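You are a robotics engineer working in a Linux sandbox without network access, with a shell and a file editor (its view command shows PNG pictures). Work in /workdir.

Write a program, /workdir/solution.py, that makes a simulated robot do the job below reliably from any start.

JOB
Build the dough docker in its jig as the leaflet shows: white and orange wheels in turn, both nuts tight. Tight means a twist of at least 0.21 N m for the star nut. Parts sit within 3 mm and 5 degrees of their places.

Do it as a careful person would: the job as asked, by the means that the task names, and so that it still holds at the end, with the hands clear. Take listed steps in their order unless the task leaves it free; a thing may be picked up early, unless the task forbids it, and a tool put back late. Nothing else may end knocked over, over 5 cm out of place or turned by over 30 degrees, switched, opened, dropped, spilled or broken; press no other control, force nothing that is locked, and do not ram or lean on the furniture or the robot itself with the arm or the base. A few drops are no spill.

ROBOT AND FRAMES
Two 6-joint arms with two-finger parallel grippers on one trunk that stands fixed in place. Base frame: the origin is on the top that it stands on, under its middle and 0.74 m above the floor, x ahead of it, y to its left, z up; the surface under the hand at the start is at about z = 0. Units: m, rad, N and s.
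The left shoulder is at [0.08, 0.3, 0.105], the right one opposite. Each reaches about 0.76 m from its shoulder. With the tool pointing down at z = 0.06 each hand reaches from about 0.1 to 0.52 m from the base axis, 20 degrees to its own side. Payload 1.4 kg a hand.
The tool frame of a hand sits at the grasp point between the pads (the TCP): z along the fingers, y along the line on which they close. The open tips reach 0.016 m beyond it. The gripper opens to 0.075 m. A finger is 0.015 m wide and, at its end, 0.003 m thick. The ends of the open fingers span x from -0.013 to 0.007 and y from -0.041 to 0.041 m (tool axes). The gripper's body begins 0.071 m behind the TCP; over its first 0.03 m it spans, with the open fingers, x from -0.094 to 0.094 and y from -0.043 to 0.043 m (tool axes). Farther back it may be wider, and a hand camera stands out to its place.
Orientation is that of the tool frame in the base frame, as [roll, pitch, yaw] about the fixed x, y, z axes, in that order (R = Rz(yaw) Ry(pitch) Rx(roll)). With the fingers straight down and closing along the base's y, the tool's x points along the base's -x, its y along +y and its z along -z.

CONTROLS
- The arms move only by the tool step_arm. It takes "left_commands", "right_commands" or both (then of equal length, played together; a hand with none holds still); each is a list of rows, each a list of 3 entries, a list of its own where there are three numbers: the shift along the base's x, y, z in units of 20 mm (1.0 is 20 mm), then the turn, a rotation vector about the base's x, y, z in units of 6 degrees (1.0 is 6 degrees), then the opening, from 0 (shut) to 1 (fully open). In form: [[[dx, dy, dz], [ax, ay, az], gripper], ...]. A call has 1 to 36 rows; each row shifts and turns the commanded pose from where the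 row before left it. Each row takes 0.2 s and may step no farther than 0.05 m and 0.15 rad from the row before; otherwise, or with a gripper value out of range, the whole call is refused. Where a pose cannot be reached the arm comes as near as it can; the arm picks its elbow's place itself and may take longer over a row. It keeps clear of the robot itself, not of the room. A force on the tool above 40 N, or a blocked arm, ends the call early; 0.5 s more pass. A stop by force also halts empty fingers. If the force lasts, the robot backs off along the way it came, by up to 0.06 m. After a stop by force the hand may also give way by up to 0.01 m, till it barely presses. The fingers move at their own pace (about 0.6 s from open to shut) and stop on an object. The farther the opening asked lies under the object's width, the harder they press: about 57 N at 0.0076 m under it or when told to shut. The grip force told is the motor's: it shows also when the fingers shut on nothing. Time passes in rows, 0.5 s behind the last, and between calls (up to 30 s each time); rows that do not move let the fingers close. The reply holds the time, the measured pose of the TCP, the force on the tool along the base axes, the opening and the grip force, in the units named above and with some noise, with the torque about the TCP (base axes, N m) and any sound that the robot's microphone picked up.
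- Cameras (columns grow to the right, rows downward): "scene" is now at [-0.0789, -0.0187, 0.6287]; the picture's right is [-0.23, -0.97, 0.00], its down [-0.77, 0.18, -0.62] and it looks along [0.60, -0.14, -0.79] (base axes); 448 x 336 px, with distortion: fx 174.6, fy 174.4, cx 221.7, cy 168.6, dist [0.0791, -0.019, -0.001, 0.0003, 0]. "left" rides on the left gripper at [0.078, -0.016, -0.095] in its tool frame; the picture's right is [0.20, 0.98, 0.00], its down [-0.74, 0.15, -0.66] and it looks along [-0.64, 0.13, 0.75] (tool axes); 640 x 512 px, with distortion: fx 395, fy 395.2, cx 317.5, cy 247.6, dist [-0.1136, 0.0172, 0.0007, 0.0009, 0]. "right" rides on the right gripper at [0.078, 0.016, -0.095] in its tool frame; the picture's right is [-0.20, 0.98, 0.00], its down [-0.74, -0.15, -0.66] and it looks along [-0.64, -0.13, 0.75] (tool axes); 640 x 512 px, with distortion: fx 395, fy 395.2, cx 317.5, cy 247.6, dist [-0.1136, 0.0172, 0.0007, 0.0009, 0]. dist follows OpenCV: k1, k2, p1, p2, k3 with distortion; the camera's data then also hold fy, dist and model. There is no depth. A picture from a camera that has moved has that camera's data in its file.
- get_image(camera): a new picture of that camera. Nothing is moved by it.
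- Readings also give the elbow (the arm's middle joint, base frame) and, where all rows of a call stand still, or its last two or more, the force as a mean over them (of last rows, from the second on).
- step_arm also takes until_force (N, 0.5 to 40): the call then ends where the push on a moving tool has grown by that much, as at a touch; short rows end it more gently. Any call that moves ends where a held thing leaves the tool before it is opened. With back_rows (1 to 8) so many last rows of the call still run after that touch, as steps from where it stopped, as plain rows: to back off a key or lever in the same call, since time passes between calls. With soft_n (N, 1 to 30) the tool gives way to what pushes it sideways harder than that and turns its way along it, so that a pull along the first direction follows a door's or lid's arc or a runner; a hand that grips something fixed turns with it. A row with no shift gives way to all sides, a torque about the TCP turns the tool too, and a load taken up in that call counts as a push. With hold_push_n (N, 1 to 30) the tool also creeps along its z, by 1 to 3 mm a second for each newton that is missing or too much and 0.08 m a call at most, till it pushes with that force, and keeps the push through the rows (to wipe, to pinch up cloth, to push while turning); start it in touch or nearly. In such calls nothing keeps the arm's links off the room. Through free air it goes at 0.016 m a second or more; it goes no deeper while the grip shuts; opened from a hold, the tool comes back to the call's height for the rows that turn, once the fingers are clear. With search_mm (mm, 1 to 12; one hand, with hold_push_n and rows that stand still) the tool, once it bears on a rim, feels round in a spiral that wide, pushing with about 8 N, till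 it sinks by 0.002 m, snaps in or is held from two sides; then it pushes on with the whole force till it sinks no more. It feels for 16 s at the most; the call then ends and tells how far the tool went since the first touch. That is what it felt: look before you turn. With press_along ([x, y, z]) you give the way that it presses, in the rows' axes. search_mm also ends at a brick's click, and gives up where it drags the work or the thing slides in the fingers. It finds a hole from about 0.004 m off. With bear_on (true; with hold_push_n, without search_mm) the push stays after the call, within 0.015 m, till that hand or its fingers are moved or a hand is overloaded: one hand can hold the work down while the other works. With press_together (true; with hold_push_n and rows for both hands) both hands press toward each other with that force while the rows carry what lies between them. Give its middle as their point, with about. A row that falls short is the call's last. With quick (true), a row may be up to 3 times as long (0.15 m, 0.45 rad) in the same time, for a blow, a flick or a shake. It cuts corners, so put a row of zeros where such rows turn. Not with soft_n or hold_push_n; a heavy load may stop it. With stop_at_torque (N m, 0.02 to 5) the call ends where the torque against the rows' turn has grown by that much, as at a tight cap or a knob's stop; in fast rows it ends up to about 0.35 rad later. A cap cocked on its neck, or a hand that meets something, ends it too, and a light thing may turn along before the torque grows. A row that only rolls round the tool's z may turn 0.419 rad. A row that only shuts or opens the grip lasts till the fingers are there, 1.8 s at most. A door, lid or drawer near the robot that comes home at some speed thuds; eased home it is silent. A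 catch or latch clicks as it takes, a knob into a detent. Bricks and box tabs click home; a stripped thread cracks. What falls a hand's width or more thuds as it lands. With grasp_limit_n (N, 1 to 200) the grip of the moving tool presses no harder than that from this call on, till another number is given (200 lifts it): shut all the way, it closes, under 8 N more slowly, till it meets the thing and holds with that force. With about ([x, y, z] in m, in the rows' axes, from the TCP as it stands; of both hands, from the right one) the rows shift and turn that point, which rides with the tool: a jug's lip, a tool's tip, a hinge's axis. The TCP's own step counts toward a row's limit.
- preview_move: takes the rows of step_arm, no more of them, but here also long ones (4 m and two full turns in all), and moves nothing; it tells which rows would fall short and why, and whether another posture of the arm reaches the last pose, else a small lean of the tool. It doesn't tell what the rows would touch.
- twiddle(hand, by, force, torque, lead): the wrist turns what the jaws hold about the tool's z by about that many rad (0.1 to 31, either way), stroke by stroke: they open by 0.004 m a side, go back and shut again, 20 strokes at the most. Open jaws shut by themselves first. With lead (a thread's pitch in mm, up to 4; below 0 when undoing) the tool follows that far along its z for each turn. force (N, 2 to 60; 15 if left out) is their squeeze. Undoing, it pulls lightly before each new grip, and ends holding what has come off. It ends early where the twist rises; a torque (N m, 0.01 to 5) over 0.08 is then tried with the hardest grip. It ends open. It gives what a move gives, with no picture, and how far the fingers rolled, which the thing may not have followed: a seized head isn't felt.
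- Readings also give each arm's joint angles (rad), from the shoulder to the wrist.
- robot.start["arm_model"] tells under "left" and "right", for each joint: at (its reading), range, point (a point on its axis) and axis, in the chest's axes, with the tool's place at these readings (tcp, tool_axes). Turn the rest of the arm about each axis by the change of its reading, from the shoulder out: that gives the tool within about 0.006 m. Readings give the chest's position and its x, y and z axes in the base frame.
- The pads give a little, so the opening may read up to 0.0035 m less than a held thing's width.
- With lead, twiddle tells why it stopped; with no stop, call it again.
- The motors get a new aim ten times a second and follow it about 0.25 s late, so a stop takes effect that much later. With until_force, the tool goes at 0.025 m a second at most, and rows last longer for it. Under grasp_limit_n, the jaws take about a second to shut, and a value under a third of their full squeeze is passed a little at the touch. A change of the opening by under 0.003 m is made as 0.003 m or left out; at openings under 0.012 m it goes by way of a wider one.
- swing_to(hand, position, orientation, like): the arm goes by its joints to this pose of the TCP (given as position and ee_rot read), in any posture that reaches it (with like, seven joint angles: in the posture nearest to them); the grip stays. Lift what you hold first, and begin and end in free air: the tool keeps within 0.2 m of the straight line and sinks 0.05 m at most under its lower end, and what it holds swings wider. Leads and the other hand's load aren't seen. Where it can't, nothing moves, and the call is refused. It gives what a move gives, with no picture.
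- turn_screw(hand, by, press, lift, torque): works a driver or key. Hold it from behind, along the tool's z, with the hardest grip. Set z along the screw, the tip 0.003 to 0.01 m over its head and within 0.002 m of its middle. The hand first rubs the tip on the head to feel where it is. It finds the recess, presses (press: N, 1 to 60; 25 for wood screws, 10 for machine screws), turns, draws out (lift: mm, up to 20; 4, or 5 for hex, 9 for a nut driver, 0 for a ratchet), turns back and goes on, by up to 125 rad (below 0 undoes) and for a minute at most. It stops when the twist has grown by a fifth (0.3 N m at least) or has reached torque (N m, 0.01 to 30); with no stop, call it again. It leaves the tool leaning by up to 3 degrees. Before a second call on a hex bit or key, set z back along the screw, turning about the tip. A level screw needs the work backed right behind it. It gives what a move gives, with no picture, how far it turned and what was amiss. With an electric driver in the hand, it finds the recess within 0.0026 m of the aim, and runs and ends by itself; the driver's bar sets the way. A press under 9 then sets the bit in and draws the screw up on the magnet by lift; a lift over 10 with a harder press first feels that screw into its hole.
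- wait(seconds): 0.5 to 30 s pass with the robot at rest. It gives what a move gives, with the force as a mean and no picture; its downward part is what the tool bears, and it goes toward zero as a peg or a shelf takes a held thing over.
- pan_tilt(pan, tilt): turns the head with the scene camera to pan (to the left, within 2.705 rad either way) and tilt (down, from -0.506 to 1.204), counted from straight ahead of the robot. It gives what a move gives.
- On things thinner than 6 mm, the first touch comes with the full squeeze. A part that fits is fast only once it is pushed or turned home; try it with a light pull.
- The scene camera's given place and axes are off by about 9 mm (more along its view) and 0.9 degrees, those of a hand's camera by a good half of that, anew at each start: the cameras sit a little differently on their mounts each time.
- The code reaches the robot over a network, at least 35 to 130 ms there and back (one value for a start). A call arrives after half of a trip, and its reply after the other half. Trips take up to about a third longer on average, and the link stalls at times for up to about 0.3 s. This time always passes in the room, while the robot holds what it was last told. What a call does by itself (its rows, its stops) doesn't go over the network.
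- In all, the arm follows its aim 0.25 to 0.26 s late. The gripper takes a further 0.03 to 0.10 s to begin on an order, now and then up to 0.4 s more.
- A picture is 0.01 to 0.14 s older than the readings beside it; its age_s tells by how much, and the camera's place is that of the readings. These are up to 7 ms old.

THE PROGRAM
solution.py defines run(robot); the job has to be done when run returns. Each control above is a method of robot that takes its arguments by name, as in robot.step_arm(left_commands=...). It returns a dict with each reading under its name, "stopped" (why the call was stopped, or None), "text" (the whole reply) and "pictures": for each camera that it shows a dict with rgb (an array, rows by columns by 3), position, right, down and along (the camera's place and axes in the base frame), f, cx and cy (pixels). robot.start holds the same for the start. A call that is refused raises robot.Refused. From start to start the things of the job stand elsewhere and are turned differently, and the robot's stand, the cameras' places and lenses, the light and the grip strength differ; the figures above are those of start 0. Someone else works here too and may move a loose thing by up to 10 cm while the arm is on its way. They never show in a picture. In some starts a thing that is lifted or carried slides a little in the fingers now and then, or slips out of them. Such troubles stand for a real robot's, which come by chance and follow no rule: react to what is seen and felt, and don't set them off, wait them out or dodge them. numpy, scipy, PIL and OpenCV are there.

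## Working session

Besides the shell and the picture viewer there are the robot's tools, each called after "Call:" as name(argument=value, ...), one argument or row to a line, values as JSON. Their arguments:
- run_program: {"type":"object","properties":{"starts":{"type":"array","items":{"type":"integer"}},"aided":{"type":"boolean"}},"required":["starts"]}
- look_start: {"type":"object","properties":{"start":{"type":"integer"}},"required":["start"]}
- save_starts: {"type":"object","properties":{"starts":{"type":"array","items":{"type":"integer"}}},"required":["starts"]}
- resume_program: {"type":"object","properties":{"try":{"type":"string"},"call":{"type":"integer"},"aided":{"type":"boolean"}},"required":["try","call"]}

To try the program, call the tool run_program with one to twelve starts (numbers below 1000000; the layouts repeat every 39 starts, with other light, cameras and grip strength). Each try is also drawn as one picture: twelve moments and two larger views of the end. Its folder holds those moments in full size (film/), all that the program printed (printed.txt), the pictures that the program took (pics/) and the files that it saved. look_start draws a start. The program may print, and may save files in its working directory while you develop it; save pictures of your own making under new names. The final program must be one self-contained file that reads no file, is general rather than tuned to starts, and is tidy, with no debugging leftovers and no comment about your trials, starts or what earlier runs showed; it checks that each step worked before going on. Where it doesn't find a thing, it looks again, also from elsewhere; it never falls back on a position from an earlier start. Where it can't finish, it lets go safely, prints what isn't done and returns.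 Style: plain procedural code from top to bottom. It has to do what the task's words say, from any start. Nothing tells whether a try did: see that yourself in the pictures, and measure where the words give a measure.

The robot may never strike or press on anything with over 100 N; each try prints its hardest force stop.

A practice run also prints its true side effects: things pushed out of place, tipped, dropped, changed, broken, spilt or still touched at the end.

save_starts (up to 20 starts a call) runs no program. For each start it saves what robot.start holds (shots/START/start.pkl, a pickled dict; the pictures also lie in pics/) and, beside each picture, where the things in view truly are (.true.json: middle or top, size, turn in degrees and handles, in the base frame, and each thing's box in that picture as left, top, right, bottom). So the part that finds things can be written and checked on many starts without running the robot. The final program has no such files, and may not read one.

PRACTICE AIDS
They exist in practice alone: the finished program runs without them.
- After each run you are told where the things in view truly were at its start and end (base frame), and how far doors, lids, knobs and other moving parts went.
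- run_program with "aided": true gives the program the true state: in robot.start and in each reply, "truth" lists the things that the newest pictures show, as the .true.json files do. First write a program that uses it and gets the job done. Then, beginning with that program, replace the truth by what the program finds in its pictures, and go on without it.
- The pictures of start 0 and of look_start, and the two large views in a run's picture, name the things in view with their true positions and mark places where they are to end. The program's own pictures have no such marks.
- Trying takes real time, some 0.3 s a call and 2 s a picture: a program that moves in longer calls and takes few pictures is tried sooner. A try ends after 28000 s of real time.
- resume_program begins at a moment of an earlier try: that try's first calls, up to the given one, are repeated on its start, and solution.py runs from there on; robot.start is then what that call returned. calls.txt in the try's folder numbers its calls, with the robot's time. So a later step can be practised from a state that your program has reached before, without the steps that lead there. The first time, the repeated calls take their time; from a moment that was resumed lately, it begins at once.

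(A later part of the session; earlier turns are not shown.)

```bash
cd /workdir && cat src/g_survey.py src/g_tray.py
```

```text
# ---------------------------------------------------------------- finding the jig and the parts

SWEEP = ([(q1, -0.2, 0, 1.42, 0.45, 1.57) for q1 in (0.9, 0.45, 0, -0.45, -0.9, -1.35)] + [(-1.35, -0.2, 0, 1.42, 0.85, 1.57)]
         + [(q1, 0.25, -0.55, 1.42, -0.45, -1.57) for q1 in (-0.6, -0.15, 0.3, 0.75, 1.2)]
         + [(q1, -0.5, 0.15, 1.41, 0, -1.85) for q1 in (1.05, 0.35, -0.35, -0.97)])
IN_RACK = [{"kind": "bolt", "colour": None, "slot": pose([x, 0, 0.008])} for x in (-0.06, -0.015)] + [
    {"kind": "handle", "colour": "blue", "slot": pose([0.04, 0, 0.024], turn(Y, 1.2 * DEG))}]


def look(robot, hand):
    view = make_view(hand, robot.get_image(camera=hand)["pictures"][hand])
    ARM[hand]["motors"] = view["motors"]
    return view


def in_the_way(view, but=()):
    """All that may hide something in a view."""
    held = ARM[view["hand"]]["held"]
    riding = gripper(view["width"])
    if held is not None and not any(held is thing for thing in but):
        riding.append((SHAPES[held["kind"]], held["in hand"]))
    return [(model, view["tool"] @ place) for model, place in riding] + placed_things(but)


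def table_around(view, fit):
    """The share of bare table in a ring round a thing."""
    model = SHAPES[fit["kind"]]
    ring = lathe((1, 0), sides=40) * (1.15 * model["half"] + 0.006) + model["middle"] * [1, 1, 0]
    ring = ring[unhidden(view, model, fit["pose"], ring, in_the_way(view))]
    u, v = to_pixels(view, apply(fit["pose"], ring)).round().astype(int).T
    return (colour_map(view, "table") + colour_map(view, "wood"))[v, u].sum() / (len(ring) + 1)


def things_in(view, spread, kinds=KINDS):
    """Fits of the things that stand on the table in a view, apart from those known already and those far from the jig."""
    return [fit for kind, colour in kinds for fit in detect(view, kind, colour, spread, in_the_way(view))
            if table_around(view, fit) > 0.5 and (WORLD["jig"] is None or gap(fit["pose"], WORLD["jig"]) < 0.6)]


def agreed(fits, within=0.035):
    """The best fit of each thing that was seen, the best attested first."""
    groups = []
    for fit in sorted(fits, key=lambda fit: -fit["score"] * fit["count"] ** 0.25):
        near = [group for group in groups if gap(group[0]["pose"], fit["pose"]) < within]
        near[0].append(fit) if near else groups.append([fit])
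    return [group[0] for group in sorted(groups, key=lambda group: -sum(fit["score"] - 0.45 for fit in group))]


def sweep(robot, hand, shift=0.0):
    """Pictures of the table on one side, from high above."""
    views = []
    for q in SWEEP:
        follow(robot, hand, joint_line(hand, joints(hand), MIRROR[hand] * (q + shift * np.eye(6)[0])))
        views.append(look(robot, hand))
    return views


def calibrate_on_table(views):
    """A first calibration: the parts lie level on the table, and the jig is the same in all views."""
    for stage, spread in enumerate((standing(0.02, 0.05), standing(0.006, 0.02))):
        for view in views:
            place_view(view)
            view["sightings"].clear()
            for fit in things_in(view, spread):
                add_sighting(view, fit)
        jigs = [(view, fit) for view in views * stage
                for fit in detect(view, "jig", "brown", spread, in_the_way(view, ["jig"]))
                if WORLD["jig"] is None or gap(fit["pose"], WORLD["jig"]) < 0.12]
        if jigs:
            best = agreed([fit for _, fit in jigs])[0]["pose"]
            WORLD["jig"] = levelled(best) if WORLD["jig"] is None else WORLD["jig"]
            for view, fit in jigs:
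                if gap(fit["pose"], best) < 0.04:
                    add_sighting(view, fit)
        calibrate(2, 1e4)
        calibrate(4)


def area_between(places, grow):
    """A map of the table that marks the area between some places, grown by so many centimetres."""
    area = np.zeros((200, 80), np.uint8)
    cv2.fillConvexPoly(area, cv2.convexHull(np.transpose(cell_of(np.array(places))[::-1]).astype(np.int32)), 1)
    return cv2.distanceTransform(1 - area, cv2.DIST_L2, 3) <= grow


def map_table(views):
    """Maps where the table is bare but for the job's things, and at which x it ends at a leaflet.

    Colour cannot tell wooden things or the floor from the table, so only the area between the job's things is trusted.
    """
    x, y = np.meshgrid(np.arange(80) / 100 + 0.005, np.arange(200) / 100 - 0.995)
    cells = np.c_[x.ravel(), y.ravel(), 0 * x.ravel()]
    bare = room_at(cells, placed_things()) < 0.025
    for view in views:
        pixels = to_pixels(view, cells)
        seen = in_picture(pixels)
        u, v = pixels[seen].round().astype(int).T
        bare[seen] |= cv2.medianBlur(colour_map(view, "table"), 5)[v, u] > 0
    bare = cv2.erode(cv2.medianBlur(bare.reshape(x.shape).astype(np.uint8), 3), np.ones((3, 3)))
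    _, patches, stats, _ = cv2.connectedComponentsWithStats(bare, connectivity=4)
    bare = (bare > 0) & (stats[patches, 4] > 150)
    WORLD["wall"] = np.clip((x * bare).max(1) + 0.005, 0.44, 0.72)
    WORLD["places"] = WORLD["places"] + [where[:3, 3] for _, where in placed_things()]
    WORLD["bare"] = bare & area_between(WORLD["places"] + [BASE[hand] for hand in WORLD["hands"]], 5)


def loose(kind, colour):
    return [thing for thing in WORLD["things"] if (thing["kind"], thing["colour"]) == (kind, colour) and "seat" not in thing]


def seated(kind):
    return [thing for thing in WORLD["things"] if thing["kind"] == kind and "seat" in thing]


def missing(kind, colour):
    """How many parts of a kind are not listed."""
    listed = sum((thing["kind"], thing["colour"]) == (kind, colour) for thing in WORLD["things"])
    return sum(step[:2] == (kind, colour) for step in STEPS) - listed


def find_turn(views, handle):
    """Turns the handle on its peg as the pictures show it."""
    poses, votes = spun(handle["pose"], np.arange(-180, 180, 4) * DEG), 0
    grip = apply(poses, box(np.arange(0.04, 0.12, 0.01), (-0.007, 0, 0.007), [0.056])).reshape(-1, 3)
    for view in views:
        pixels = to_pixels(view, grip)
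        u, v = (pixels * in_picture(pixels)[:, None]).round().astype(int).T
        votes += (colour_map(view, "blue")[v, u] * in_picture(pixels)).reshape(len(poses), -1).sum(1)
    best, spread = poses[votes.argmax()], np.diag([0.004, 0.004, 0.002, 0.01, 0.01, 0.05])
    fits = [fit_near(view, "handle", "blue", best, 0.006, [0], spread, in_the_way(view, [handle])) for view in views]
    if any(fits):
        handle["pose"] = spun(best, np.median([difference(best, fit["pose"])[5] for fit in fits if fit]))
        handle.pop("handled", None)


def list_things(views):
    """Lists anew what stands on the table and in the rack. True if no part is missing."""
    things, racks, spread = WORLD["things"], loose("rack", "wood"), standing(0.003, 0.01)
    things[:] = [thing for thing in things if "seat" in thing]
    racks = agreed([fit for view in views for fit in things_in(view, spread, [("rack", "wood")])]) + racks
    for rack in racks[:1]:
        things.append({"kind": "rack", "colour": "wood", "pose": levelled(rack["pose"])})
        for part in filter(lambda part: "seat" not in part, IN_RACK):
            part["pose"] = levelled(rack["pose"]) @ part["slot"] if "slot" in part else part["pose"]
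            things.append(part)
    for handle in filter(lambda handle: "slot" in handle, loose("handle", "blue")):
        find_turn(views, handle)
    found = agreed([fit for view in views for fit in things_in(view, spread)])
    found.sort(key=lambda fit: sum(np.linalg.norm(fit["pose"][:3, 3] - place) < 0.02 for place in WORLD["missed"]))
    for kind, colour in KINDS:
        things += [{"kind": kind, "colour": colour, "pose": levelled(fit["pose"])}
                   for fit in found if fit["colour"] == colour][:missing(kind, colour)]
    return not any(missing(*step[:2]) for step in STEPS)


def postures_seeing(hand, points, nearest, farthest, margin, count=20000):
    """Postures with room to spare from which the hand's camera sees all these points beside the fingers."""
    random, middle = np.random.default_rng(0), points.mean(0)
    azimuth, tilt, roll = random.uniform([-np.pi, 0, -0.6], [np.pi, 1.1, 0.6], (count, 3)).T
    cameras = pose(middle, turn(Z, azimuth) @ turn(X, np.pi + tilt) @ turn(Z, roll))
    rays = np.c_[random.uniform([-0.45, -0.45], [0.45, -0.05], (count, 2)), np.ones(count)]
    rays *= (random.uniform(nearest, farthest, count) / np.linalg.norm(rays, axis=1))[:, None]
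    cameras = cameras @ pose(-rays)
    q = backward(hand, cameras @ inverse(mount(hand)))
    local = apply(inverse(cameras), points)
    slopes = local[..., :2] / local[..., 2:]
    q = q[(joint_margin(hand, q) > 0.1) & ((slopes > [-0.8, -0.6]) & (slopes < [0.8, 0.15])).all((1, 2))][:250]
    return q[rooms(hand, q, ARM[hand]["width"], load=load_of(hand), floor=LOW_THINGS).min(0) > margin] if len(q) else q


def sight_jig(view, radius=0.006):
    fit = fit_near(view, "jig", "brown", WORLD["jig"], radius, [0], standing(0.3 * radius, radius), in_the_way(view, ["jig"]))
    if fit:
        add_sighting(view, fit)
        calibrate(2)
    return fit


def calibrate_on_jig(robot, hand):
    """Looks at the jig from postures as unlike as can be, from afar at first."""
    corners = apply(WORLD["jig"], box((-0.085, 0.085), (-0.036, 0.036), [0.018]))
    taken = [joints(hand)]
    for count, nearest, farthest, margin, radius in ((3, 0.23, 0.36, 0.03, 0.025), (7, 0.16, 0.3, 0.02, 0.012)):
        options = postures_seeing(hand, corners, nearest, farthest, margin)
        for _ in range(count * (len(options) > 0)):
            taken.append(options[np.linalg.norm((options[:, None] - taken) * [1, 1, 1, 1, 1, 0.5], axis=2).min(1).argmax()])
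            if travel(robot, hand, taken[-1]):
                sight_jig(look(robot, hand), radius)


def look_around(robot, shift):
    """Finds all loose things anew. While one is missing, it looks from other places too. True if none is missing."""
    views = []
    for shift in (shift, shift + 0.22):
        for hand in WORLD["hands"]:
            if all([park(robot, other) for other in WORLD["hands"]]):
                set_grip(robot, hand, 0)
                views += sweep(robot, hand, shift)
        if views:
            list_things(views)
            complete = find_strays(views) and bool(loose("rack", "wood"))
            map_table(views)
            if complete:
                return True
    return False


def survey(robot):
    """Calibrates the arms that can reach the jig and finds the things. False if it does not find the jig."""
    take_readings(robot.start)
    for hand in HANDS:
        reset_command(robot, hand)
        follow(robot, hand, joint_line(hand, joints(hand), joints(hand) - [0, 0.5, 0, 0, 0, 0]))
        set_grip(robot, hand, 0)
        follow(robot, hand, joint_line(hand, joints(hand), PARKED[hand]))
    views = []
    for shift in (0, 0.22, -0.12):
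        for hand in HANDS:
            if hand in WORLD["hands"] or WORLD["jig"] is not None and gap(WORLD["jig"], pose(BASE[hand])) > 0.6:
                continue
            views += sweep(robot, hand, shift)
            WORLD["things"].clear()
            calibrate_on_table([view for view in views if view["hand"] == hand])
            list_things(views)
            if WORLD["jig"] is None:
                follow(robot, hand, joint_line(hand, joints(hand), PARKED[hand]))
                continue
            WORLD["hands"].append(hand)
            map_table(views)
            set_grip(robot, hand, 0.075)
            calibrate_on_jig(robot, hand)
            park(robot, hand)
    if WORLD["jig"] is None:
        return False
    for view in views:
        place_view(view)
    complete = list_things(views)
    WORLD["places"].clear()
    map_table(views)
    if not complete:
        look_around(robot, -0.08)
    WORLD["first views"] = views
    return True


# ---------------------------------------------------------------- finding parts that have fallen

SEEN_SIZES = {"bolt": 1000, "handle": 3900, "side arm": 1900, "wheel": 1100, "nut": 750}  # mm2


def fallen(thing):
    """Whether a thing lies or leans instead of standing."""
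    return thing["pose"][2, 2] < 0.985


def cover_best(clues, kind, spot):
    """The pose near a spot at which a part lies best within its colour in all views, from ever finer random trials."""
    random, skin = np.random.default_rng(0), SHAPES[kind]["skin"]
    points = thinned(skin, 0.007) - skin.mean(0)
    azimuth, lean, spin = random.normal([0, np.pi / 2 * (kind in LONG), 0], [9, 0.2 if kind in LONG else 0.4, 9], (1500, 3)).T
    poses = pose(spot + random.normal(0, 0.008, (1500, 3)), turn(Z, azimuth) @ turn(X, lean) @ turn(Z, spin))
    for size in np.geomspace(1, 0.08, 10):
        placed = apply(poses, points)
        cost = -1000 * np.minimum(placed[..., 2].min(1), 0)
        for view, misses in clues:
            u, v = np.clip(to_pixels(view, placed.reshape(-1, 3)).round(), 0, [639, 511]).astype(int).T
            cost += misses[v, u].reshape(len(poses), -1).mean(1)
        best = poses[cost.argsort()[:15]]
        steps = random.normal(0, size, (375, 6)) * random.random((375, 1)) * (np.arange(375) > 0)[:, None]
        poses = np.repeat(best, 25, axis=0) @ pose(0.012 * steps[:, :3], rotmat(0.25 * steps[:, 3:]))
    return best[0] @ pose(-skin.mean(0))


def fit_in_views(views, part, where):
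    """The pose near a guess at which a part's edges fit several views best, and how well they fit."""
    model = SHAPES[part["kind"]]
    axes = effect_of_nudge(np.eye(4), pose(model["middle"]))
    doubt = axes @ np.diag([0.0007] * 3 + [0.005] * 3) ** 2 @ axes.T
    for size in (1, 1, 0.6, 0.4, 0.2):
        spread = size * axes * [0.003, 0.003, 0.003, 0.1, 0.1, 0.3]
        fits = [refine(view, model, where, where, spread, in_the_way(view, [part]), 2 + 4 * size) for view in views]
        normal, pull = np.linalg.inv(spread @ spread.T), np.zeros(6)
        for fit in filter(None, fits):
            covariance = np.linalg.inv(fit["information"] + np.eye(6))
            weight = fit["score"] ** 2 * np.linalg.inv(covariance + doubt)
            normal, pull = normal + weight, pull + weight @ (difference(where, fit["pose"]) + covariance @ fit["pull"])
        where = nudged(where, np.linalg.solve(normal, pull))
    return np.mean([fit["score"] if fit else 0 for fit in fits]), where


def rested(part, where):
    """A pose, raised or lowered a little so that the part just touches what lies under it."""
    poses = raised(where, np.arange(-0.004, 0.0041, 0.0005))
    points = apply(poses, SHAPES[part["kind"]]["skin"])
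    clear = np.minimum(points[..., 2], room_at(points, placed_things([part]))).min(1) > -0.0004
    return poses[clear.argmax()] if clear.any() and not clear[0] else where


def pose_near(clues, part, spot):
    """How well a part fits near a spot, and its pose there."""
    kind, model = part["kind"], SHAPES[part["kind"]]
    guess = cover_best(clues, kind, spot)
    views = [view for view, _ in clues]
    views.sort(key=lambda view: -unhidden(view, model, guess, model["skin"], in_the_way(view, [part])).sum())
    guesses = spun(guess, np.arange(3 if GRIPS[kind]["turns"] > 2 else 1) * 2 * np.pi / 3 / GRIPS[kind]["turns"])
    if kind == "bolt":
        guesses = np.vstack([guesses, guesses @ pose(BOLT_TIP, turn(X, np.pi))])
    return max((fit_in_views(views[:4], part, guess) for guess in guesses), key=lambda option: option[0])


def shown_share(views, part, where):
    """How much of a part at this pose has its colour, in the views that show most of it."""
    model = SHAPES[part["kind"]]
    shares = []
    for view in views:
        fingers = [(solid, view["tool"] @ place) for solid, place in gripper(view["width"])]
        if unhidden(view, model, where, model["skin"], fingers).mean() > 0.25:
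            shares.append(colour_share(view, model, where, part["colour"] or "white", fingers))
    return np.percentile(shares, 75) if shares else 0


def find_fallen(views, part):
    """Looks for a part that lies anyhow among the job's things. True if it finds it."""
    kind, clues, spots = part["kind"], [], []
    for view in views:
        known = [placed for placed in in_the_way(view, [part, "jig"]) if placed[0] is not SHAPES["rack"]]
        covered = cv2.dilate(silhouette(view, known), np.ones((7, 7))) > 0
        covered[[0, -1]] = covered[:, [0, -1]] = True
        mask = cv2.medianBlur(colour_map(view, part["colour"] or "white"), 3) * ~covered
        clues.append((view, np.where(covered, 2, np.minimum(cv2.distanceTransform(np.uint8(mask == 0), cv2.DIST_L2, 3), 15))))
        spots += blobs(view, mask, 0.015, 0.35 * SEEN_SIZES[kind], 2.2 * SEEN_SIZES[kind])
    area = area_between(WORLD["places"] + [BASE[hand] for hand in WORLD["hands"]], 10)
    spots, options = [spot for spot in spots if area[cell_of(spot)]], []
    for _ in range(6):
        group = max(([other for other in spots if np.linalg.norm(other - spot) < 0.03] for spot in spots), key=len, default=[])
        if len(group) < 2:
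            break
        spot = np.median(group, axis=0)
        spots = [other for other in spots if np.linalg.norm(other - spot) > 0.035]
        options.append(pose_near([clue for clue in clues if in_picture(to_pixels(clue[0], spot[None]))[0]], part, spot))
        print("  fallen?", kind, spot, len(group), round(options[-1][0], 2), [round(shown_share(some, part, options[-1][1]), 2) for some in (views, WORLD["first views"])])  # DEV
    options = [(score, where) for score, where in options if score > 0.4 and (kind not in LONG or abs(where[2, 2]) < 0.7)
               and shown_share(views, part, where) > 0.3 + shown_share(WORLD["first views"], part, where)]
    if options:
        part["pose"] = rested(part, max(options, key=lambda option: option[0])[1])
        print("  lies at", apply(part["pose"], SHAPES[kind]["middle"]) * 1000, part["pose"][:3, 2])  # DEV
        part.pop("slot", None)
        WORLD["things"][:] = [thing for thing in WORLD["things"] if thing is not part] + [part]
    return bool(options)


def find_strays(views):
    """Looks for all parts that are missing or may have left their places. True if it finds them all."""
    strays = [part for part in IN_RACK if "handled" in part and "seat" not in part]
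    strays += [{"kind": kind, "colour": colour} for kind, colour in KINDS for _ in range(missing(kind, colour))]
    return all([find_fallen(views, part) for part in strays])
```

```bash
cd /workdir && cat src/h_grip.py src/c_motion.py
```

```text
# ---------------------------------------------------------------- choosing how to hold a part

TIP = np.array([0.0003, 0, 0.0155])  # the middle of the fingertips' ends, which are 11 mm wide
JIG_TOP, BOLT_TOP, THREAD_START = 0.018, 0.16, 0.1352
# width: between the pads; turns: how many turned poses look alike; azimuths, tilts: of the hand, in degrees;
# spots: x and z on the part of the fingertips' lowest corner. The first tilts and spots are liked best.
GRIPS = {
    "bolt": dict(width=0.008, turns=4, azimuths=range(0, 360, 15), tilts=(16, 10, 20), spots=[(0, 0.086)]),
    "side arm": dict(width=0.0237, turns=2, azimuths=(0, 180), tilts=(24, 18, 30, 12, 36),
                     spots=[(0, 0.001), (-0.025, 0.001), (0.025, 0.001)]),
    "wheel": dict(width=0.03, turns=10, azimuths=range(0, 360, 36), tilts=(22, 28, 16, 34), spots=[(0, 0.0135)]),
    "handle": dict(width=0.0176, turns=1, azimuths=range(0, 360, 15), tilts=(30, 25, 35, 40, 45, 50),
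                   spots=[(0, 0.066), (0, 0.076)]),
    "nut": dict(width=0.03, turns=6, azimuths=range(30, 360, 60), tilts=(22, 16, 28, 34), spots=[(0, 0.004)]),
}
# For long parts that lie: where along them, and how far under their axes, the fingertips go.
LYING_GRIPS = {"bolt": ((0.11, 0.095, 0.125, 0.08), 0.004), "handle": ((0.074, 0.086), 0.007)}
# What goes where, in the leaflet's order: kind, colour, x and z in the jig's frame.
STEPS = ([("bolt", None, x, 0.01) for x in POCKETS[::-1]] + [("side arm", "blue", np.mean(POCKETS), 0.018)]
         + [("wheel", ("white", "orange")[i % 2], POCKETS[0], 0.026 + 0.022 * i) for i in range(5)]
         + [("handle", "blue", POCKETS[1], 0.026), ("side arm", "blue", np.mean(POCKETS), 0.138)]
         + [("nut", "black", x, 0.146) for x in POCKETS[::-1]])


def seat_of(step):
    return WORLD["jig"] @ pose([step[2], 0, step[3]])


def spun(t, angle):
    """A pose turned about its own z."""
    return t @ pose(rotation=turn(Z, angle))


def azimuth_of(tool):
    """The level direction, square to the closing of the jaws, that leads away from the hand's camera."""
    return np.arctan2(-tool[..., 0, 1], tool[..., 1, 1])


def holds_of(azimuths, tilts, spots, skews=(0,), **_):
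    """Tool poses in the frame of a part that they hold, azimuth by azimuth, and how little each is liked."""
    a, t, s, k = np.indices((len(azimuths), len(tilts), len(spots), len(skews))).reshape(4, -1)
    tilt, skew, (x, z) = np.take(tilts, t) * DEG, np.take(skews, k) * DEG, np.take(spots, s, axis=0).T
    pad = 0.003 * np.clip(tilt / (15 * DEG), -1, 1)
    point = np.c_[x, 0 * x, z + (0.0055 - np.abs(pad)) * np.abs(np.sin(tilt))]
    holds = spun(np.eye(4), np.take(azimuths, a) * DEG) @ aimed(point, skew, tilt, TIP + np.outer(pad, X))
    return holds, 0.2 * t + 0.5 * (s > 0) + np.abs(skew) / (10 * DEG)


def lying_axes(thing):
    """In the frame of a long part that lies: the directions along it, across it and up."""
    across = np.cross(thing["pose"][2, :3], Z)
    across /= np.linalg.norm(across)
    return np.c_[Z, across, np.cross(Z, across)]


def holds_on(thing, any_way=False):
    """The holds with which a part can be set upright, or those that will do to move it on the table."""
    kind, grip = thing["kind"], dict(GRIPS[thing["kind"]])
    if kind in LONG and fallen(thing):
        places, depth = LYING_GRIPS[kind]
        holds, _ = holds_of((0, 180), range(-42, 43, 7), [(0, -depth)])
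        holds = (pose(np.outer(places, Z), lying_axes(thing))[:, None] @ holds).reshape(-1, 4, 4)
        rights = holds[:, 2, 2] < -0.3
        dislike = np.repeat(0.3 * np.arange(len(places)), len(holds) // len(places)) + np.where(rights, 4 + 6 * holds[:, 2, 2], 12)
        return holds[rights | any_way], dislike[rights | any_way]
    if any_way and kind not in LONG:
        grip.update(tilts=(10, 0, 20, -8, 28, -16, 35, -24, 42, -30, -35), skews=(0, -15, 15, -30, 30, -45, 45))
    if any_way and kind in ("wheel", "nut"):
        grip.update(skews=(0, -9, 9, -18, 18, -27, 27), spots=[(x, grip["spots"][0][1]) for x in (0, -0.005, 0.005)])
    return holds_of(**grip)


def opening(kind, hold=np.eye(4)):
    """How wide the jaws open to take a part."""
    return GRIPS[kind]["width"] + 0.012 + 0.045 * abs(hold[0, 1]) * (kind == "side arm")


def hover_height(thing, tool):
    """How far over its grip the hand waits before it takes a thing, and lifts the thing afterwards."""
    top = max(apply(thing["pose"], SHAPES[thing["kind"]]["skin"])[:, 2].max(), 0.022)
    return top + 0.016 - apply(tool, TIP)[..., 2]


def entry_height(kind, seat):
    """How far over its seat a part is about to meet its pocket or its bolts."""
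    return (JIG_TOP if kind == "bolt" else BOLT_TOP) - seat[2, 3]


def columns(hand, tools, heights, width, but):
    """Joint margins and room to spare for tool poses (rows) that are raised by several heights (columns)."""
    q = backward(hand, raised(tools[:, None], heights))
    margin = joint_margin(hand, q)
    room = np.full(margin.shape, -1.0)
    able = margin.min(1) > 0.04
    if able.any():
        room[able] = rooms(hand, q[able].reshape(-1, 6), width, but).min(0).reshape(able.sum(), -1)
    return margin, room


def strain(margin, room):
    """A cost that grows as the joints near their stops and as the room runs out."""
    cost = (0.12 / np.maximum(margin, 0.01)) ** 2 + (0.008 / np.maximum(room + 0.002, 1e-4)) ** 2
    return np.where((margin > 0.04) & (room > 0), cost, np.inf)


def picking_cost(hand, thing, tools):
    heights = np.outer(hover_height(thing, tools), [0, 0.5, 1])
    margin, room = columns(hand, tools, heights, opening(thing["kind"]), [thing])
    return strain(margin.min(1), room.min(1))


def placing_cost(hand, thing, seat, tools):
    """The cost of tool poses that seat a part, and how far above its seat each has to let go of it."""
    kind = thing["kind"]
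    top = entry_height(kind, seat) + 0.012
    heights = np.linspace(0, top, int(top / 0.005) + 2)
    margin, room = columns(hand, tools, heights[None], opening(kind), [thing])
    room = np.minimum.accumulate(room[:, ::-1], axis=1)[:, ::-1]
    may_drop = heights < {"wheel": 0.085, "side arm": 0.085, "handle": 0.012}.get(kind, 0.001)
    cost = np.where(may_drop, strain(margin.min(1)[:, None], room) + (heights / 0.04) ** 2 + (heights / 0.066) ** 10, np.inf)
    return cost.min(1), heights[cost.argmin(1)]


def choose_grip(thing, seat, attempt=0):
    """The cost, the hand and its pose on a part with which the part is best taken and seated.

    Later attempts come to other choices among the good ones.
    """
    turns, options = GRIPS[thing["kind"]]["turns"], [(np.inf, None, None)]
    if thing["kind"] == "bolt" and fallen(thing):
        return options[0]
    holds, dislike = holds_on(thing)
    dislike = dislike + 2 * attempt * np.random.default_rng(attempt).random(len(holds))
    for hand in WORLD["hands"]:
        cost = picking_cost(hand, thing, thing["pose"] @ holds) + dislike
        if np.isfinite(cost).any():
            cost += np.tile(placing_cost(hand, thing, seat, seat @ holds)[0].reshape(turns, -1).min(0), turns)
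            options.append((cost.min(), hand, holds[cost.argmin()]))
    return min(options, key=lambda option: option[0])


def choose_turn(hand, seat):
    """The seat turned as suits the way the part is held, and the height at which to let go; None if nothing suits."""
    thing = ARM[hand]["held"]
    turns = GRIPS[thing["kind"]]["turns"]
    seats = spun(seat, np.arange(turns) * 2 * np.pi / turns)
    cost, drop = placing_cost(hand, thing, seat, seats @ inverse(thing["in hand"]))
    return (seats[cost.argmin()], drop[cost.argmin()]) if np.isfinite(cost.min()) else None


def choose_any_grip(thing):
    """Like choose_grip, for a part that is only to be moved on the table."""
    holds, dislike = holds_on(thing, any_way=True)
    costs = [picking_cost(hand, thing, thing["pose"] @ holds) + dislike for hand in WORLD["hands"]]
    which, best = np.unravel_index(np.argmin(costs), np.shape(costs))
    return costs[which][best], WORLD["hands"][which], holds[best]


def cost_beside_stack(thing):
    """The cost of taking a part when all that comes before the last of its kind stands in the jig."""
    things = WORLD["things"]
    stack = STEPS[:max(i for i, step in enumerate(STEPS) if step[0] == thing["kind"])]
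    if thing["kind"] == "handle":
        return choose_grip(thing, seat_of(STEPS[len(stack)]))[0]
    if thing["kind"] != "bolt":
        WORLD["things"] = ([other for other in things if other["kind"] not in set(LONG) & {step[0] for step in stack}]
                           + [{"kind": step[0], "pose": seat_of(step)} for step in stack])
    holds, dislike = holds_on(thing)
    cost = min((picking_cost(hand, thing, thing["pose"] @ holds) + dislike).min() for hand in WORLD["hands"])
    WORLD["things"] = things
    return cost


def free_spots(hand, thing, hold, attitude):
    """Yields poses on bare table at which a hand can set a part down in this attitude, the likelier ones first."""
    x, y = np.meshgrid(np.arange(0.1, 0.48, 0.02), np.arange(-0.6, 0.7, 0.02))
    spots, model = np.c_[x.ravel(), y.ravel(), 0 * x.ravel()], SHAPES[thing["kind"]]
    rest = pose(-attitude @ model["middle"] * [1, 1, 0] - (model["skin"] @ attitude[2]).min() * Z, attitude)
    safe = (cv2.erode(WORLD["bare"].astype(np.uint8), np.ones((5, 5))) > 0) & area_between(WORLD["places"], 3)
    ahead = spots - BASE[hand]
    for aside in np.array([0, 90, -90, 45, -45, 115, -115]) * DEG:
        poses = pose(spots, turn(Z, np.arctan2(ahead[:, 1], ahead[:, 0]) + aside - azimuth_of(rest @ hold))) @ rest
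        points = apply(poses, thinned(model["skin"], 0.02))
        gaps = room_at(points, placed_things([thing]), 0.08).min(1)
        free = (gaps > 0.025) & safe[cell_of(points)].all(1) & (joint_margin(hand, backward(hand, poses @ hold)) > 0.1)
        cost = np.abs(np.linalg.norm(ahead, axis=1) - 0.27) - 2 * gaps + 0.2 * gap(poses, thing["pose"])
        yield from poses[free][cost[free].argsort()][:36:3]


def choose_spot(hand, thing, hold):
    """A pose on the table at which a part held like this can be set down, upright if possible, and then be taken well."""
    kind, place, best = thing["kind"], thing["pose"], (np.inf, None)
    for attitude in [np.eye(3)] * (kind != "handle") + ([lying_axes(thing).T] if kind in LONG and fallen(thing) else []):
        for spot in list(free_spots(hand, thing, hold, attitude)) * (best[1] is None):
            thing["pose"] = spot
            total = picking_cost(hand, thing, (spot @ hold)[None])[0]
            total += cost_beside_stack(thing) if np.isfinite(total) else 0
            best = min(best, (total, spot), key=lambda option: option[0])
            if total < 8:
                break
        thing["pose"] = place
    return best[1]


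def choose_drag(thing):
    """The hand, its pose with the shut fingertips on top of a part, and a shift that draws the part into the open."""
    model, best = SHAPES[thing["kind"]], (np.inf, None, None, None)
    azimuth, tilt = np.mgrid[0:360:15, 10:46:7].reshape(2, -1) * DEG
    tools = aimed(apply(thing["pose"], 2 * model["middle"] * Z), azimuth, tilt, TIP + 0.0055 * X)
    for shift in lathe((0.03, 0)):
        room = room_at(apply(thing["pose"], model["skin"]) + np.outer([0, 0.2, 0.5, 1], shift)[:, None], placed_things([thing]))
        for hand in WORLD["hands"] * int(room[1:].min() > min(room[0].min(), 0.003)):
            ends = [columns(hand, pose(way) @ tools, [[0, 0.025]], 0, [thing]) for way in (0 * shift, shift)]
            cost = strain(*np.min(ends, axis=(0, 3))) + 0.1 / room[3].min()
            best = min(best, (cost.min(), hand, tools[cost.argmin()], shift), key=lambda option: option[0])
    return best


# ---------------------------------------------------------------- moving the soft arms
# A link stands at motor angle + offset + flex and play under gravity + backlash. A motor stops short of
# its command by a friction lag, which is learned for both directions and fed forward.

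ARM = {hand: {"slack": np.zeros(6), "lag": np.zeros((2, 6)), "grip": 1.0, "held": None, "tones": []} for hand in HANDS}
BACKLASH = np.array([0.16, 0.05, 0.02, 0.03, 0.04, 0.04]) * DEG
FRICTION = np.array([0.46, 0.5, 0.5, 1.2, 0.92, 0.75]) * DEG
STIFFNESS = np.array([80, 80, 80, 10, 10, 10])  # N m per rad


def gravity_torque(hand, q):
    tool, places, axes = chain(hand, q)
    masses = ((0.9, 1, places[..., 2, :]), (0.7, 2, places[..., 3, :]), (0.6, 3, places[..., 4, :]),
              (0.8, 5, apply(tool, [-0.03, 0, -0.1])))
    return sum(9.8 * mass * (np.arange(6) <= last) * np.cross(axes, where[..., None, :] - places)[..., 2]
               for mass, last, where in masses)


def error_causes(hand, q):
    """The factors of the first three rows of an arm's errors."""
    torque = gravity_torque(hand, q)
    return np.stack([np.ones_like(torque), torque, np.tanh(torque / 0.15)], -2)


def link_errors(hand, q, slack):
    return (ERRORS[hand][:3] * error_causes(hand, q)).sum(-2) + BACKLASH * slack


def friction_lag(hand, q, way):
    """How far commands must lead joints that move this way (+1, -1 or 0)."""
    load = gravity_torque(hand, q) * [0, 1, 1, 0, 0, 0] * DEG
    return way * (FRICTION + 0.105 * np.abs(load) + np.where(way > 0, *ARM[hand]["lag"])) + 0.03 * load


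def joints(hand):
    """The links' true angles now."""
    arm = ARM[hand]
    return arm["motors"] + link_errors(hand, arm["motors"], arm["slack"])


def tool_pose(hand):
    return forward(hand, joints(hand))


def follow_motors(arm, motors):
    arm["slack"] = np.clip(arm["slack"] - (motors - arm["motors"]) / BACKLASH, -1, 1)
    arm["motors"] = motors


def take_readings(reply):
    for hand, arm in ARM.items():
        motors = backward(hand, read_pose(reply, hand), as_read=True)
        if not np.abs(motors - read_joints(reply, hand)).max() < DEG:
            motors = read_joints(reply, hand)
        arm.setdefault("motors", motors)
        follow_motors(arm, motors)
        arm["width"] = reply[hand + "_width"]
        arm["reply"] = reply


def reset_command(robot, hand):
    """Sets the commanded pose to where the hand is, since it drifts from the sum of the rows."""
    arm, reply = ARM[hand], ARM[hand]["reply"]
    try:
        take_readings(robot.swing_to(hand=hand, position=reply[hand + "_position"], orientation=reply[hand + "_ee_rot"],
                                     like=reply[hand + "_joint angles"]))
        arm["command"] = read_pose(reply, hand)
    except robot.Refused:
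        print("refused swing")  # DEV
        arm.setdefault("command", read_pose(reply, hand))


def play(robot, hand, commands):
    """Sends joint commands as rows. False if the robot cut them short."""
    arm, rows = ARM[hand], []
    for goal in forward(hand, np.clip(commands, LOW + 0.002, HIGH - 0.002), as_read=True):
        shift = goal[:3, 3] - arm["command"][:3, 3]
        spin = rotvec(goal[:3, :3] @ arm["command"][:3, :3].T)
        n = int(max(np.linalg.norm(shift) / 0.049, np.linalg.norm(spin) / 0.148)) + 1
        rows += [[(shift / n / 0.02).tolist(), (spin / n / (6 * DEG)).tolist(), float(arm["grip"])]] * n
        arm["command"] = goal
    for first in range(0, len(rows), 36):
        reply = robot.step_arm(**{hand + "_commands": rows[first:first + 36]})
        if reply["stopped"] or "out of reach" in reply["text"]:
            print("cut short:", reply["text"][:300], reply["text"][-300:])  # DEV
            take_readings(reply)
            del arm["command"]
            reset_command(robot, hand)
            return False
    arm["reply"] = reply
    return True


def follow(robot, hand, path, free=False, boost=0.0, torque=0.0):
    """Takes the links through a path of true joint angles, one per row. A move in `free` air teaches the lag."""
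    arm = ARM[hand]
    path, start, before = np.atleast_2d(path), joints(hand), arm["motors"]
    way, rest = np.zeros_like(path), start.copy()
    for i, q in enumerate(path):
        moves = np.abs(q - rest) > 0.06 * DEG
        way[i] = np.where(moves, np.sign(q - rest), way[i - 1] if i else 0)
        rest[moves] = q[moves]
    motors = path - link_errors(hand, path - ERRORS[hand][0], np.where(way, -way, arm["slack"]))
    commands = motors + friction_lag(hand, motors, way) + boost * way + torque / STIFFNESS
    if not play(robot, hand, np.vstack([commands[0] - (path[0] - start), commands, commands[-1]])):
        return False
    for passed in motors[:-2]:
        follow_motors(arm, passed)
    take_readings(arm["reply"])
    short = (motors[-1] - arm["motors"]) * way[-1] + boost
    moved = (arm["motors"] - before) * way[-1] > 0.3 * DEG
    arm["lag"] += 0.15 * free * moved * np.clip(short, -0.5 * DEG, 0.5 * DEG) * [way[-1] > 0, way[-1] < 0]
    return True


def joint_line(hand, start, goal, speed=0.035):
    """An eased straight line in joint space, with at most `speed` metres a row."""
    tools = forward(hand, np.linspace(start, goal, 9))
    length = max(np.linalg.norm(np.diff(tools[:, :3, 3], axis=0), axis=1).sum(), 0.3 * np.abs(goal - start).max())
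    n = int(1.5 * length / speed) + 2
    share = np.linspace(0, 1, n + 1)[1:, None]
    return start + (goal - start) * share ** 2 * (3 - 2 * share)


def straight_line(hand, goal, speed, start=None):
    """Joint angles along a straight line of the tool, with at most `speed` metres a row."""
    start = tool_pose(hand) if start is None else start
    shift, spin = goal[:3, 3] - start[:3, 3], rotvec(goal[:3, :3] @ start[:3, :3].T)
    n = int(max(np.linalg.norm(shift), 0.15 * np.linalg.norm(spin)) / speed) + 1
    share = np.linspace(0, 1, n + 1)[1:, None]
    return backward(hand, pose(start[:3, 3] + share * shift, rotmat(share * spin) @ start[:3, :3]))


def slide(robot, hand, goal, speed=0.008, free=False):
    path = straight_line(hand, goal, speed)
    return np.isfinite(path).all() and follow(robot, hand, path, free)


def press(robot, hand, goal, point, force, speed=0.002):
    """Like slide, while a point of the hand bears on something with this force."""
    path = straight_line(hand, goal, speed)
    tools, places, axes = chain(hand, path)
    torque = np.cross(axes, apply(tools, point)[:, None] - places) @ force
    return np.isfinite(path).all() and follow(robot, hand, path, torque=torque)


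def sink(robot, hand, point, depth):
    """Lowers a point of the hand by about a depth, in such a way that what stops it is pressed straight down."""
    q = joints(hand)
    tool, places, axes = chain(hand, q)
    slopes = np.cross(axes, apply(tool, point) - places)[:, 2]
    step = slopes / STIFFNESS
    return follow(robot, hand, q - np.outer([0.5, 1], step * depth / (slopes @ step)))


def lift(robot, hand, height):
    """Raises the hand: straight up as far as the arm can, and from there by the shoulder."""
    tool = tool_pose(hand)
    line = straight_line(hand, pose(height * Z) @ tool, 0.008)
    able = int(np.cumprod(joint_margin(hand, line) > 0.02).sum())
    path = np.vstack([joints(hand), line[:able]])
    step = height / len(line) / max(np.linalg.norm((tool[:3, 3] - BASE[hand])[:2]) - 0.02, 0.15)
    arc = path[-1] - np.outer(np.arange(1, len(line) - able + 1), step * np.eye(6)[1])
    return follow(robot, hand, np.vstack([path[1:], arc]), free=able == len(line))


def settle(robot, hand, goal, point=(0, 0, 0.012), tolerance=(0.6, 0.6, 0.8), tries=8):
    """Brings a point of the hand to where it is at the goal pose, to within so many millimetres.

    A sticking joint cannot make a tiny step, so each try moves only the joints that help most,
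    and a wrist joint takes a run-up.
    """
    weights = np.r_[1000 / np.array(tolerance), [1 / (0.8 * DEG)] * 3]
    boosts = np.zeros((2, 6))
    reset_command(robot, hand)
    for attempt in range(tries + 1):
        q = joints(hand)
        tool, places, axes = chain(hand, q)
        here = apply(tool, point)
        miss = weights * np.r_[apply(goal, point) - here, rotvec(goal[:3, :3] @ tool[:3, :3].T)]
        if not 1.5 < miss @ miss < 1000 or attempt == tries:
            return miss @ miss < 6
        slopes = weights[:, None] * np.c_[np.cross(axes, here - places), axes].T
        best = (np.inf, None)
        for choice in range(1, 64):
            used = choice >> np.arange(6) & 1
            step = np.linalg.lstsq(slopes * used, miss, rcond=None)[0] * used
            step[:3] = np.sign(step[:3]) * np.maximum(np.abs(step[:3]), 0.22 * DEG)
            cost = ((miss - slopes @ step) ** 2).sum() + ((slopes * used * 0.1 * DEG) ** 2).sum()
            best = min(best, (cost, step), key=lambda option: option[0])
        step = best[1] * min(1, 3 * DEG / (np.abs(best[1]).max() + 1e-9))
        run_up = np.sign(step) * (np.abs(step) < 0.35 * DEG) * (np.arange(6) > 2) * 0.6 * DEG
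        path = [q + step - run_up] * 3 * int(run_up.any()) + [q + step - run_up / 2, q + step]
        if not follow(robot, hand, path, True, np.where(step > 0, *boosts)):
            return False
        short = (q + step - joints(hand)) * np.sign(step)
        boosts += 0.6 * np.clip(short, -0.3 * DEG, 0.3 * DEG) * [step > 0, step < 0]


def set_grip(robot, hand, width, force=200):
    """Opens the jaws to a width, or shuts them with at most this force."""
    ARM[hand]["grip"] = min(width / 0.075, 1.0)
    rows = {hand + "_commands": [[[0, 0, 0], [0, 0, 0], float(ARM[hand]["grip"])]]}
    take_readings(robot.step_arm(grasp_limit_n=force, **rows))
    return ARM[hand]["width"]
```

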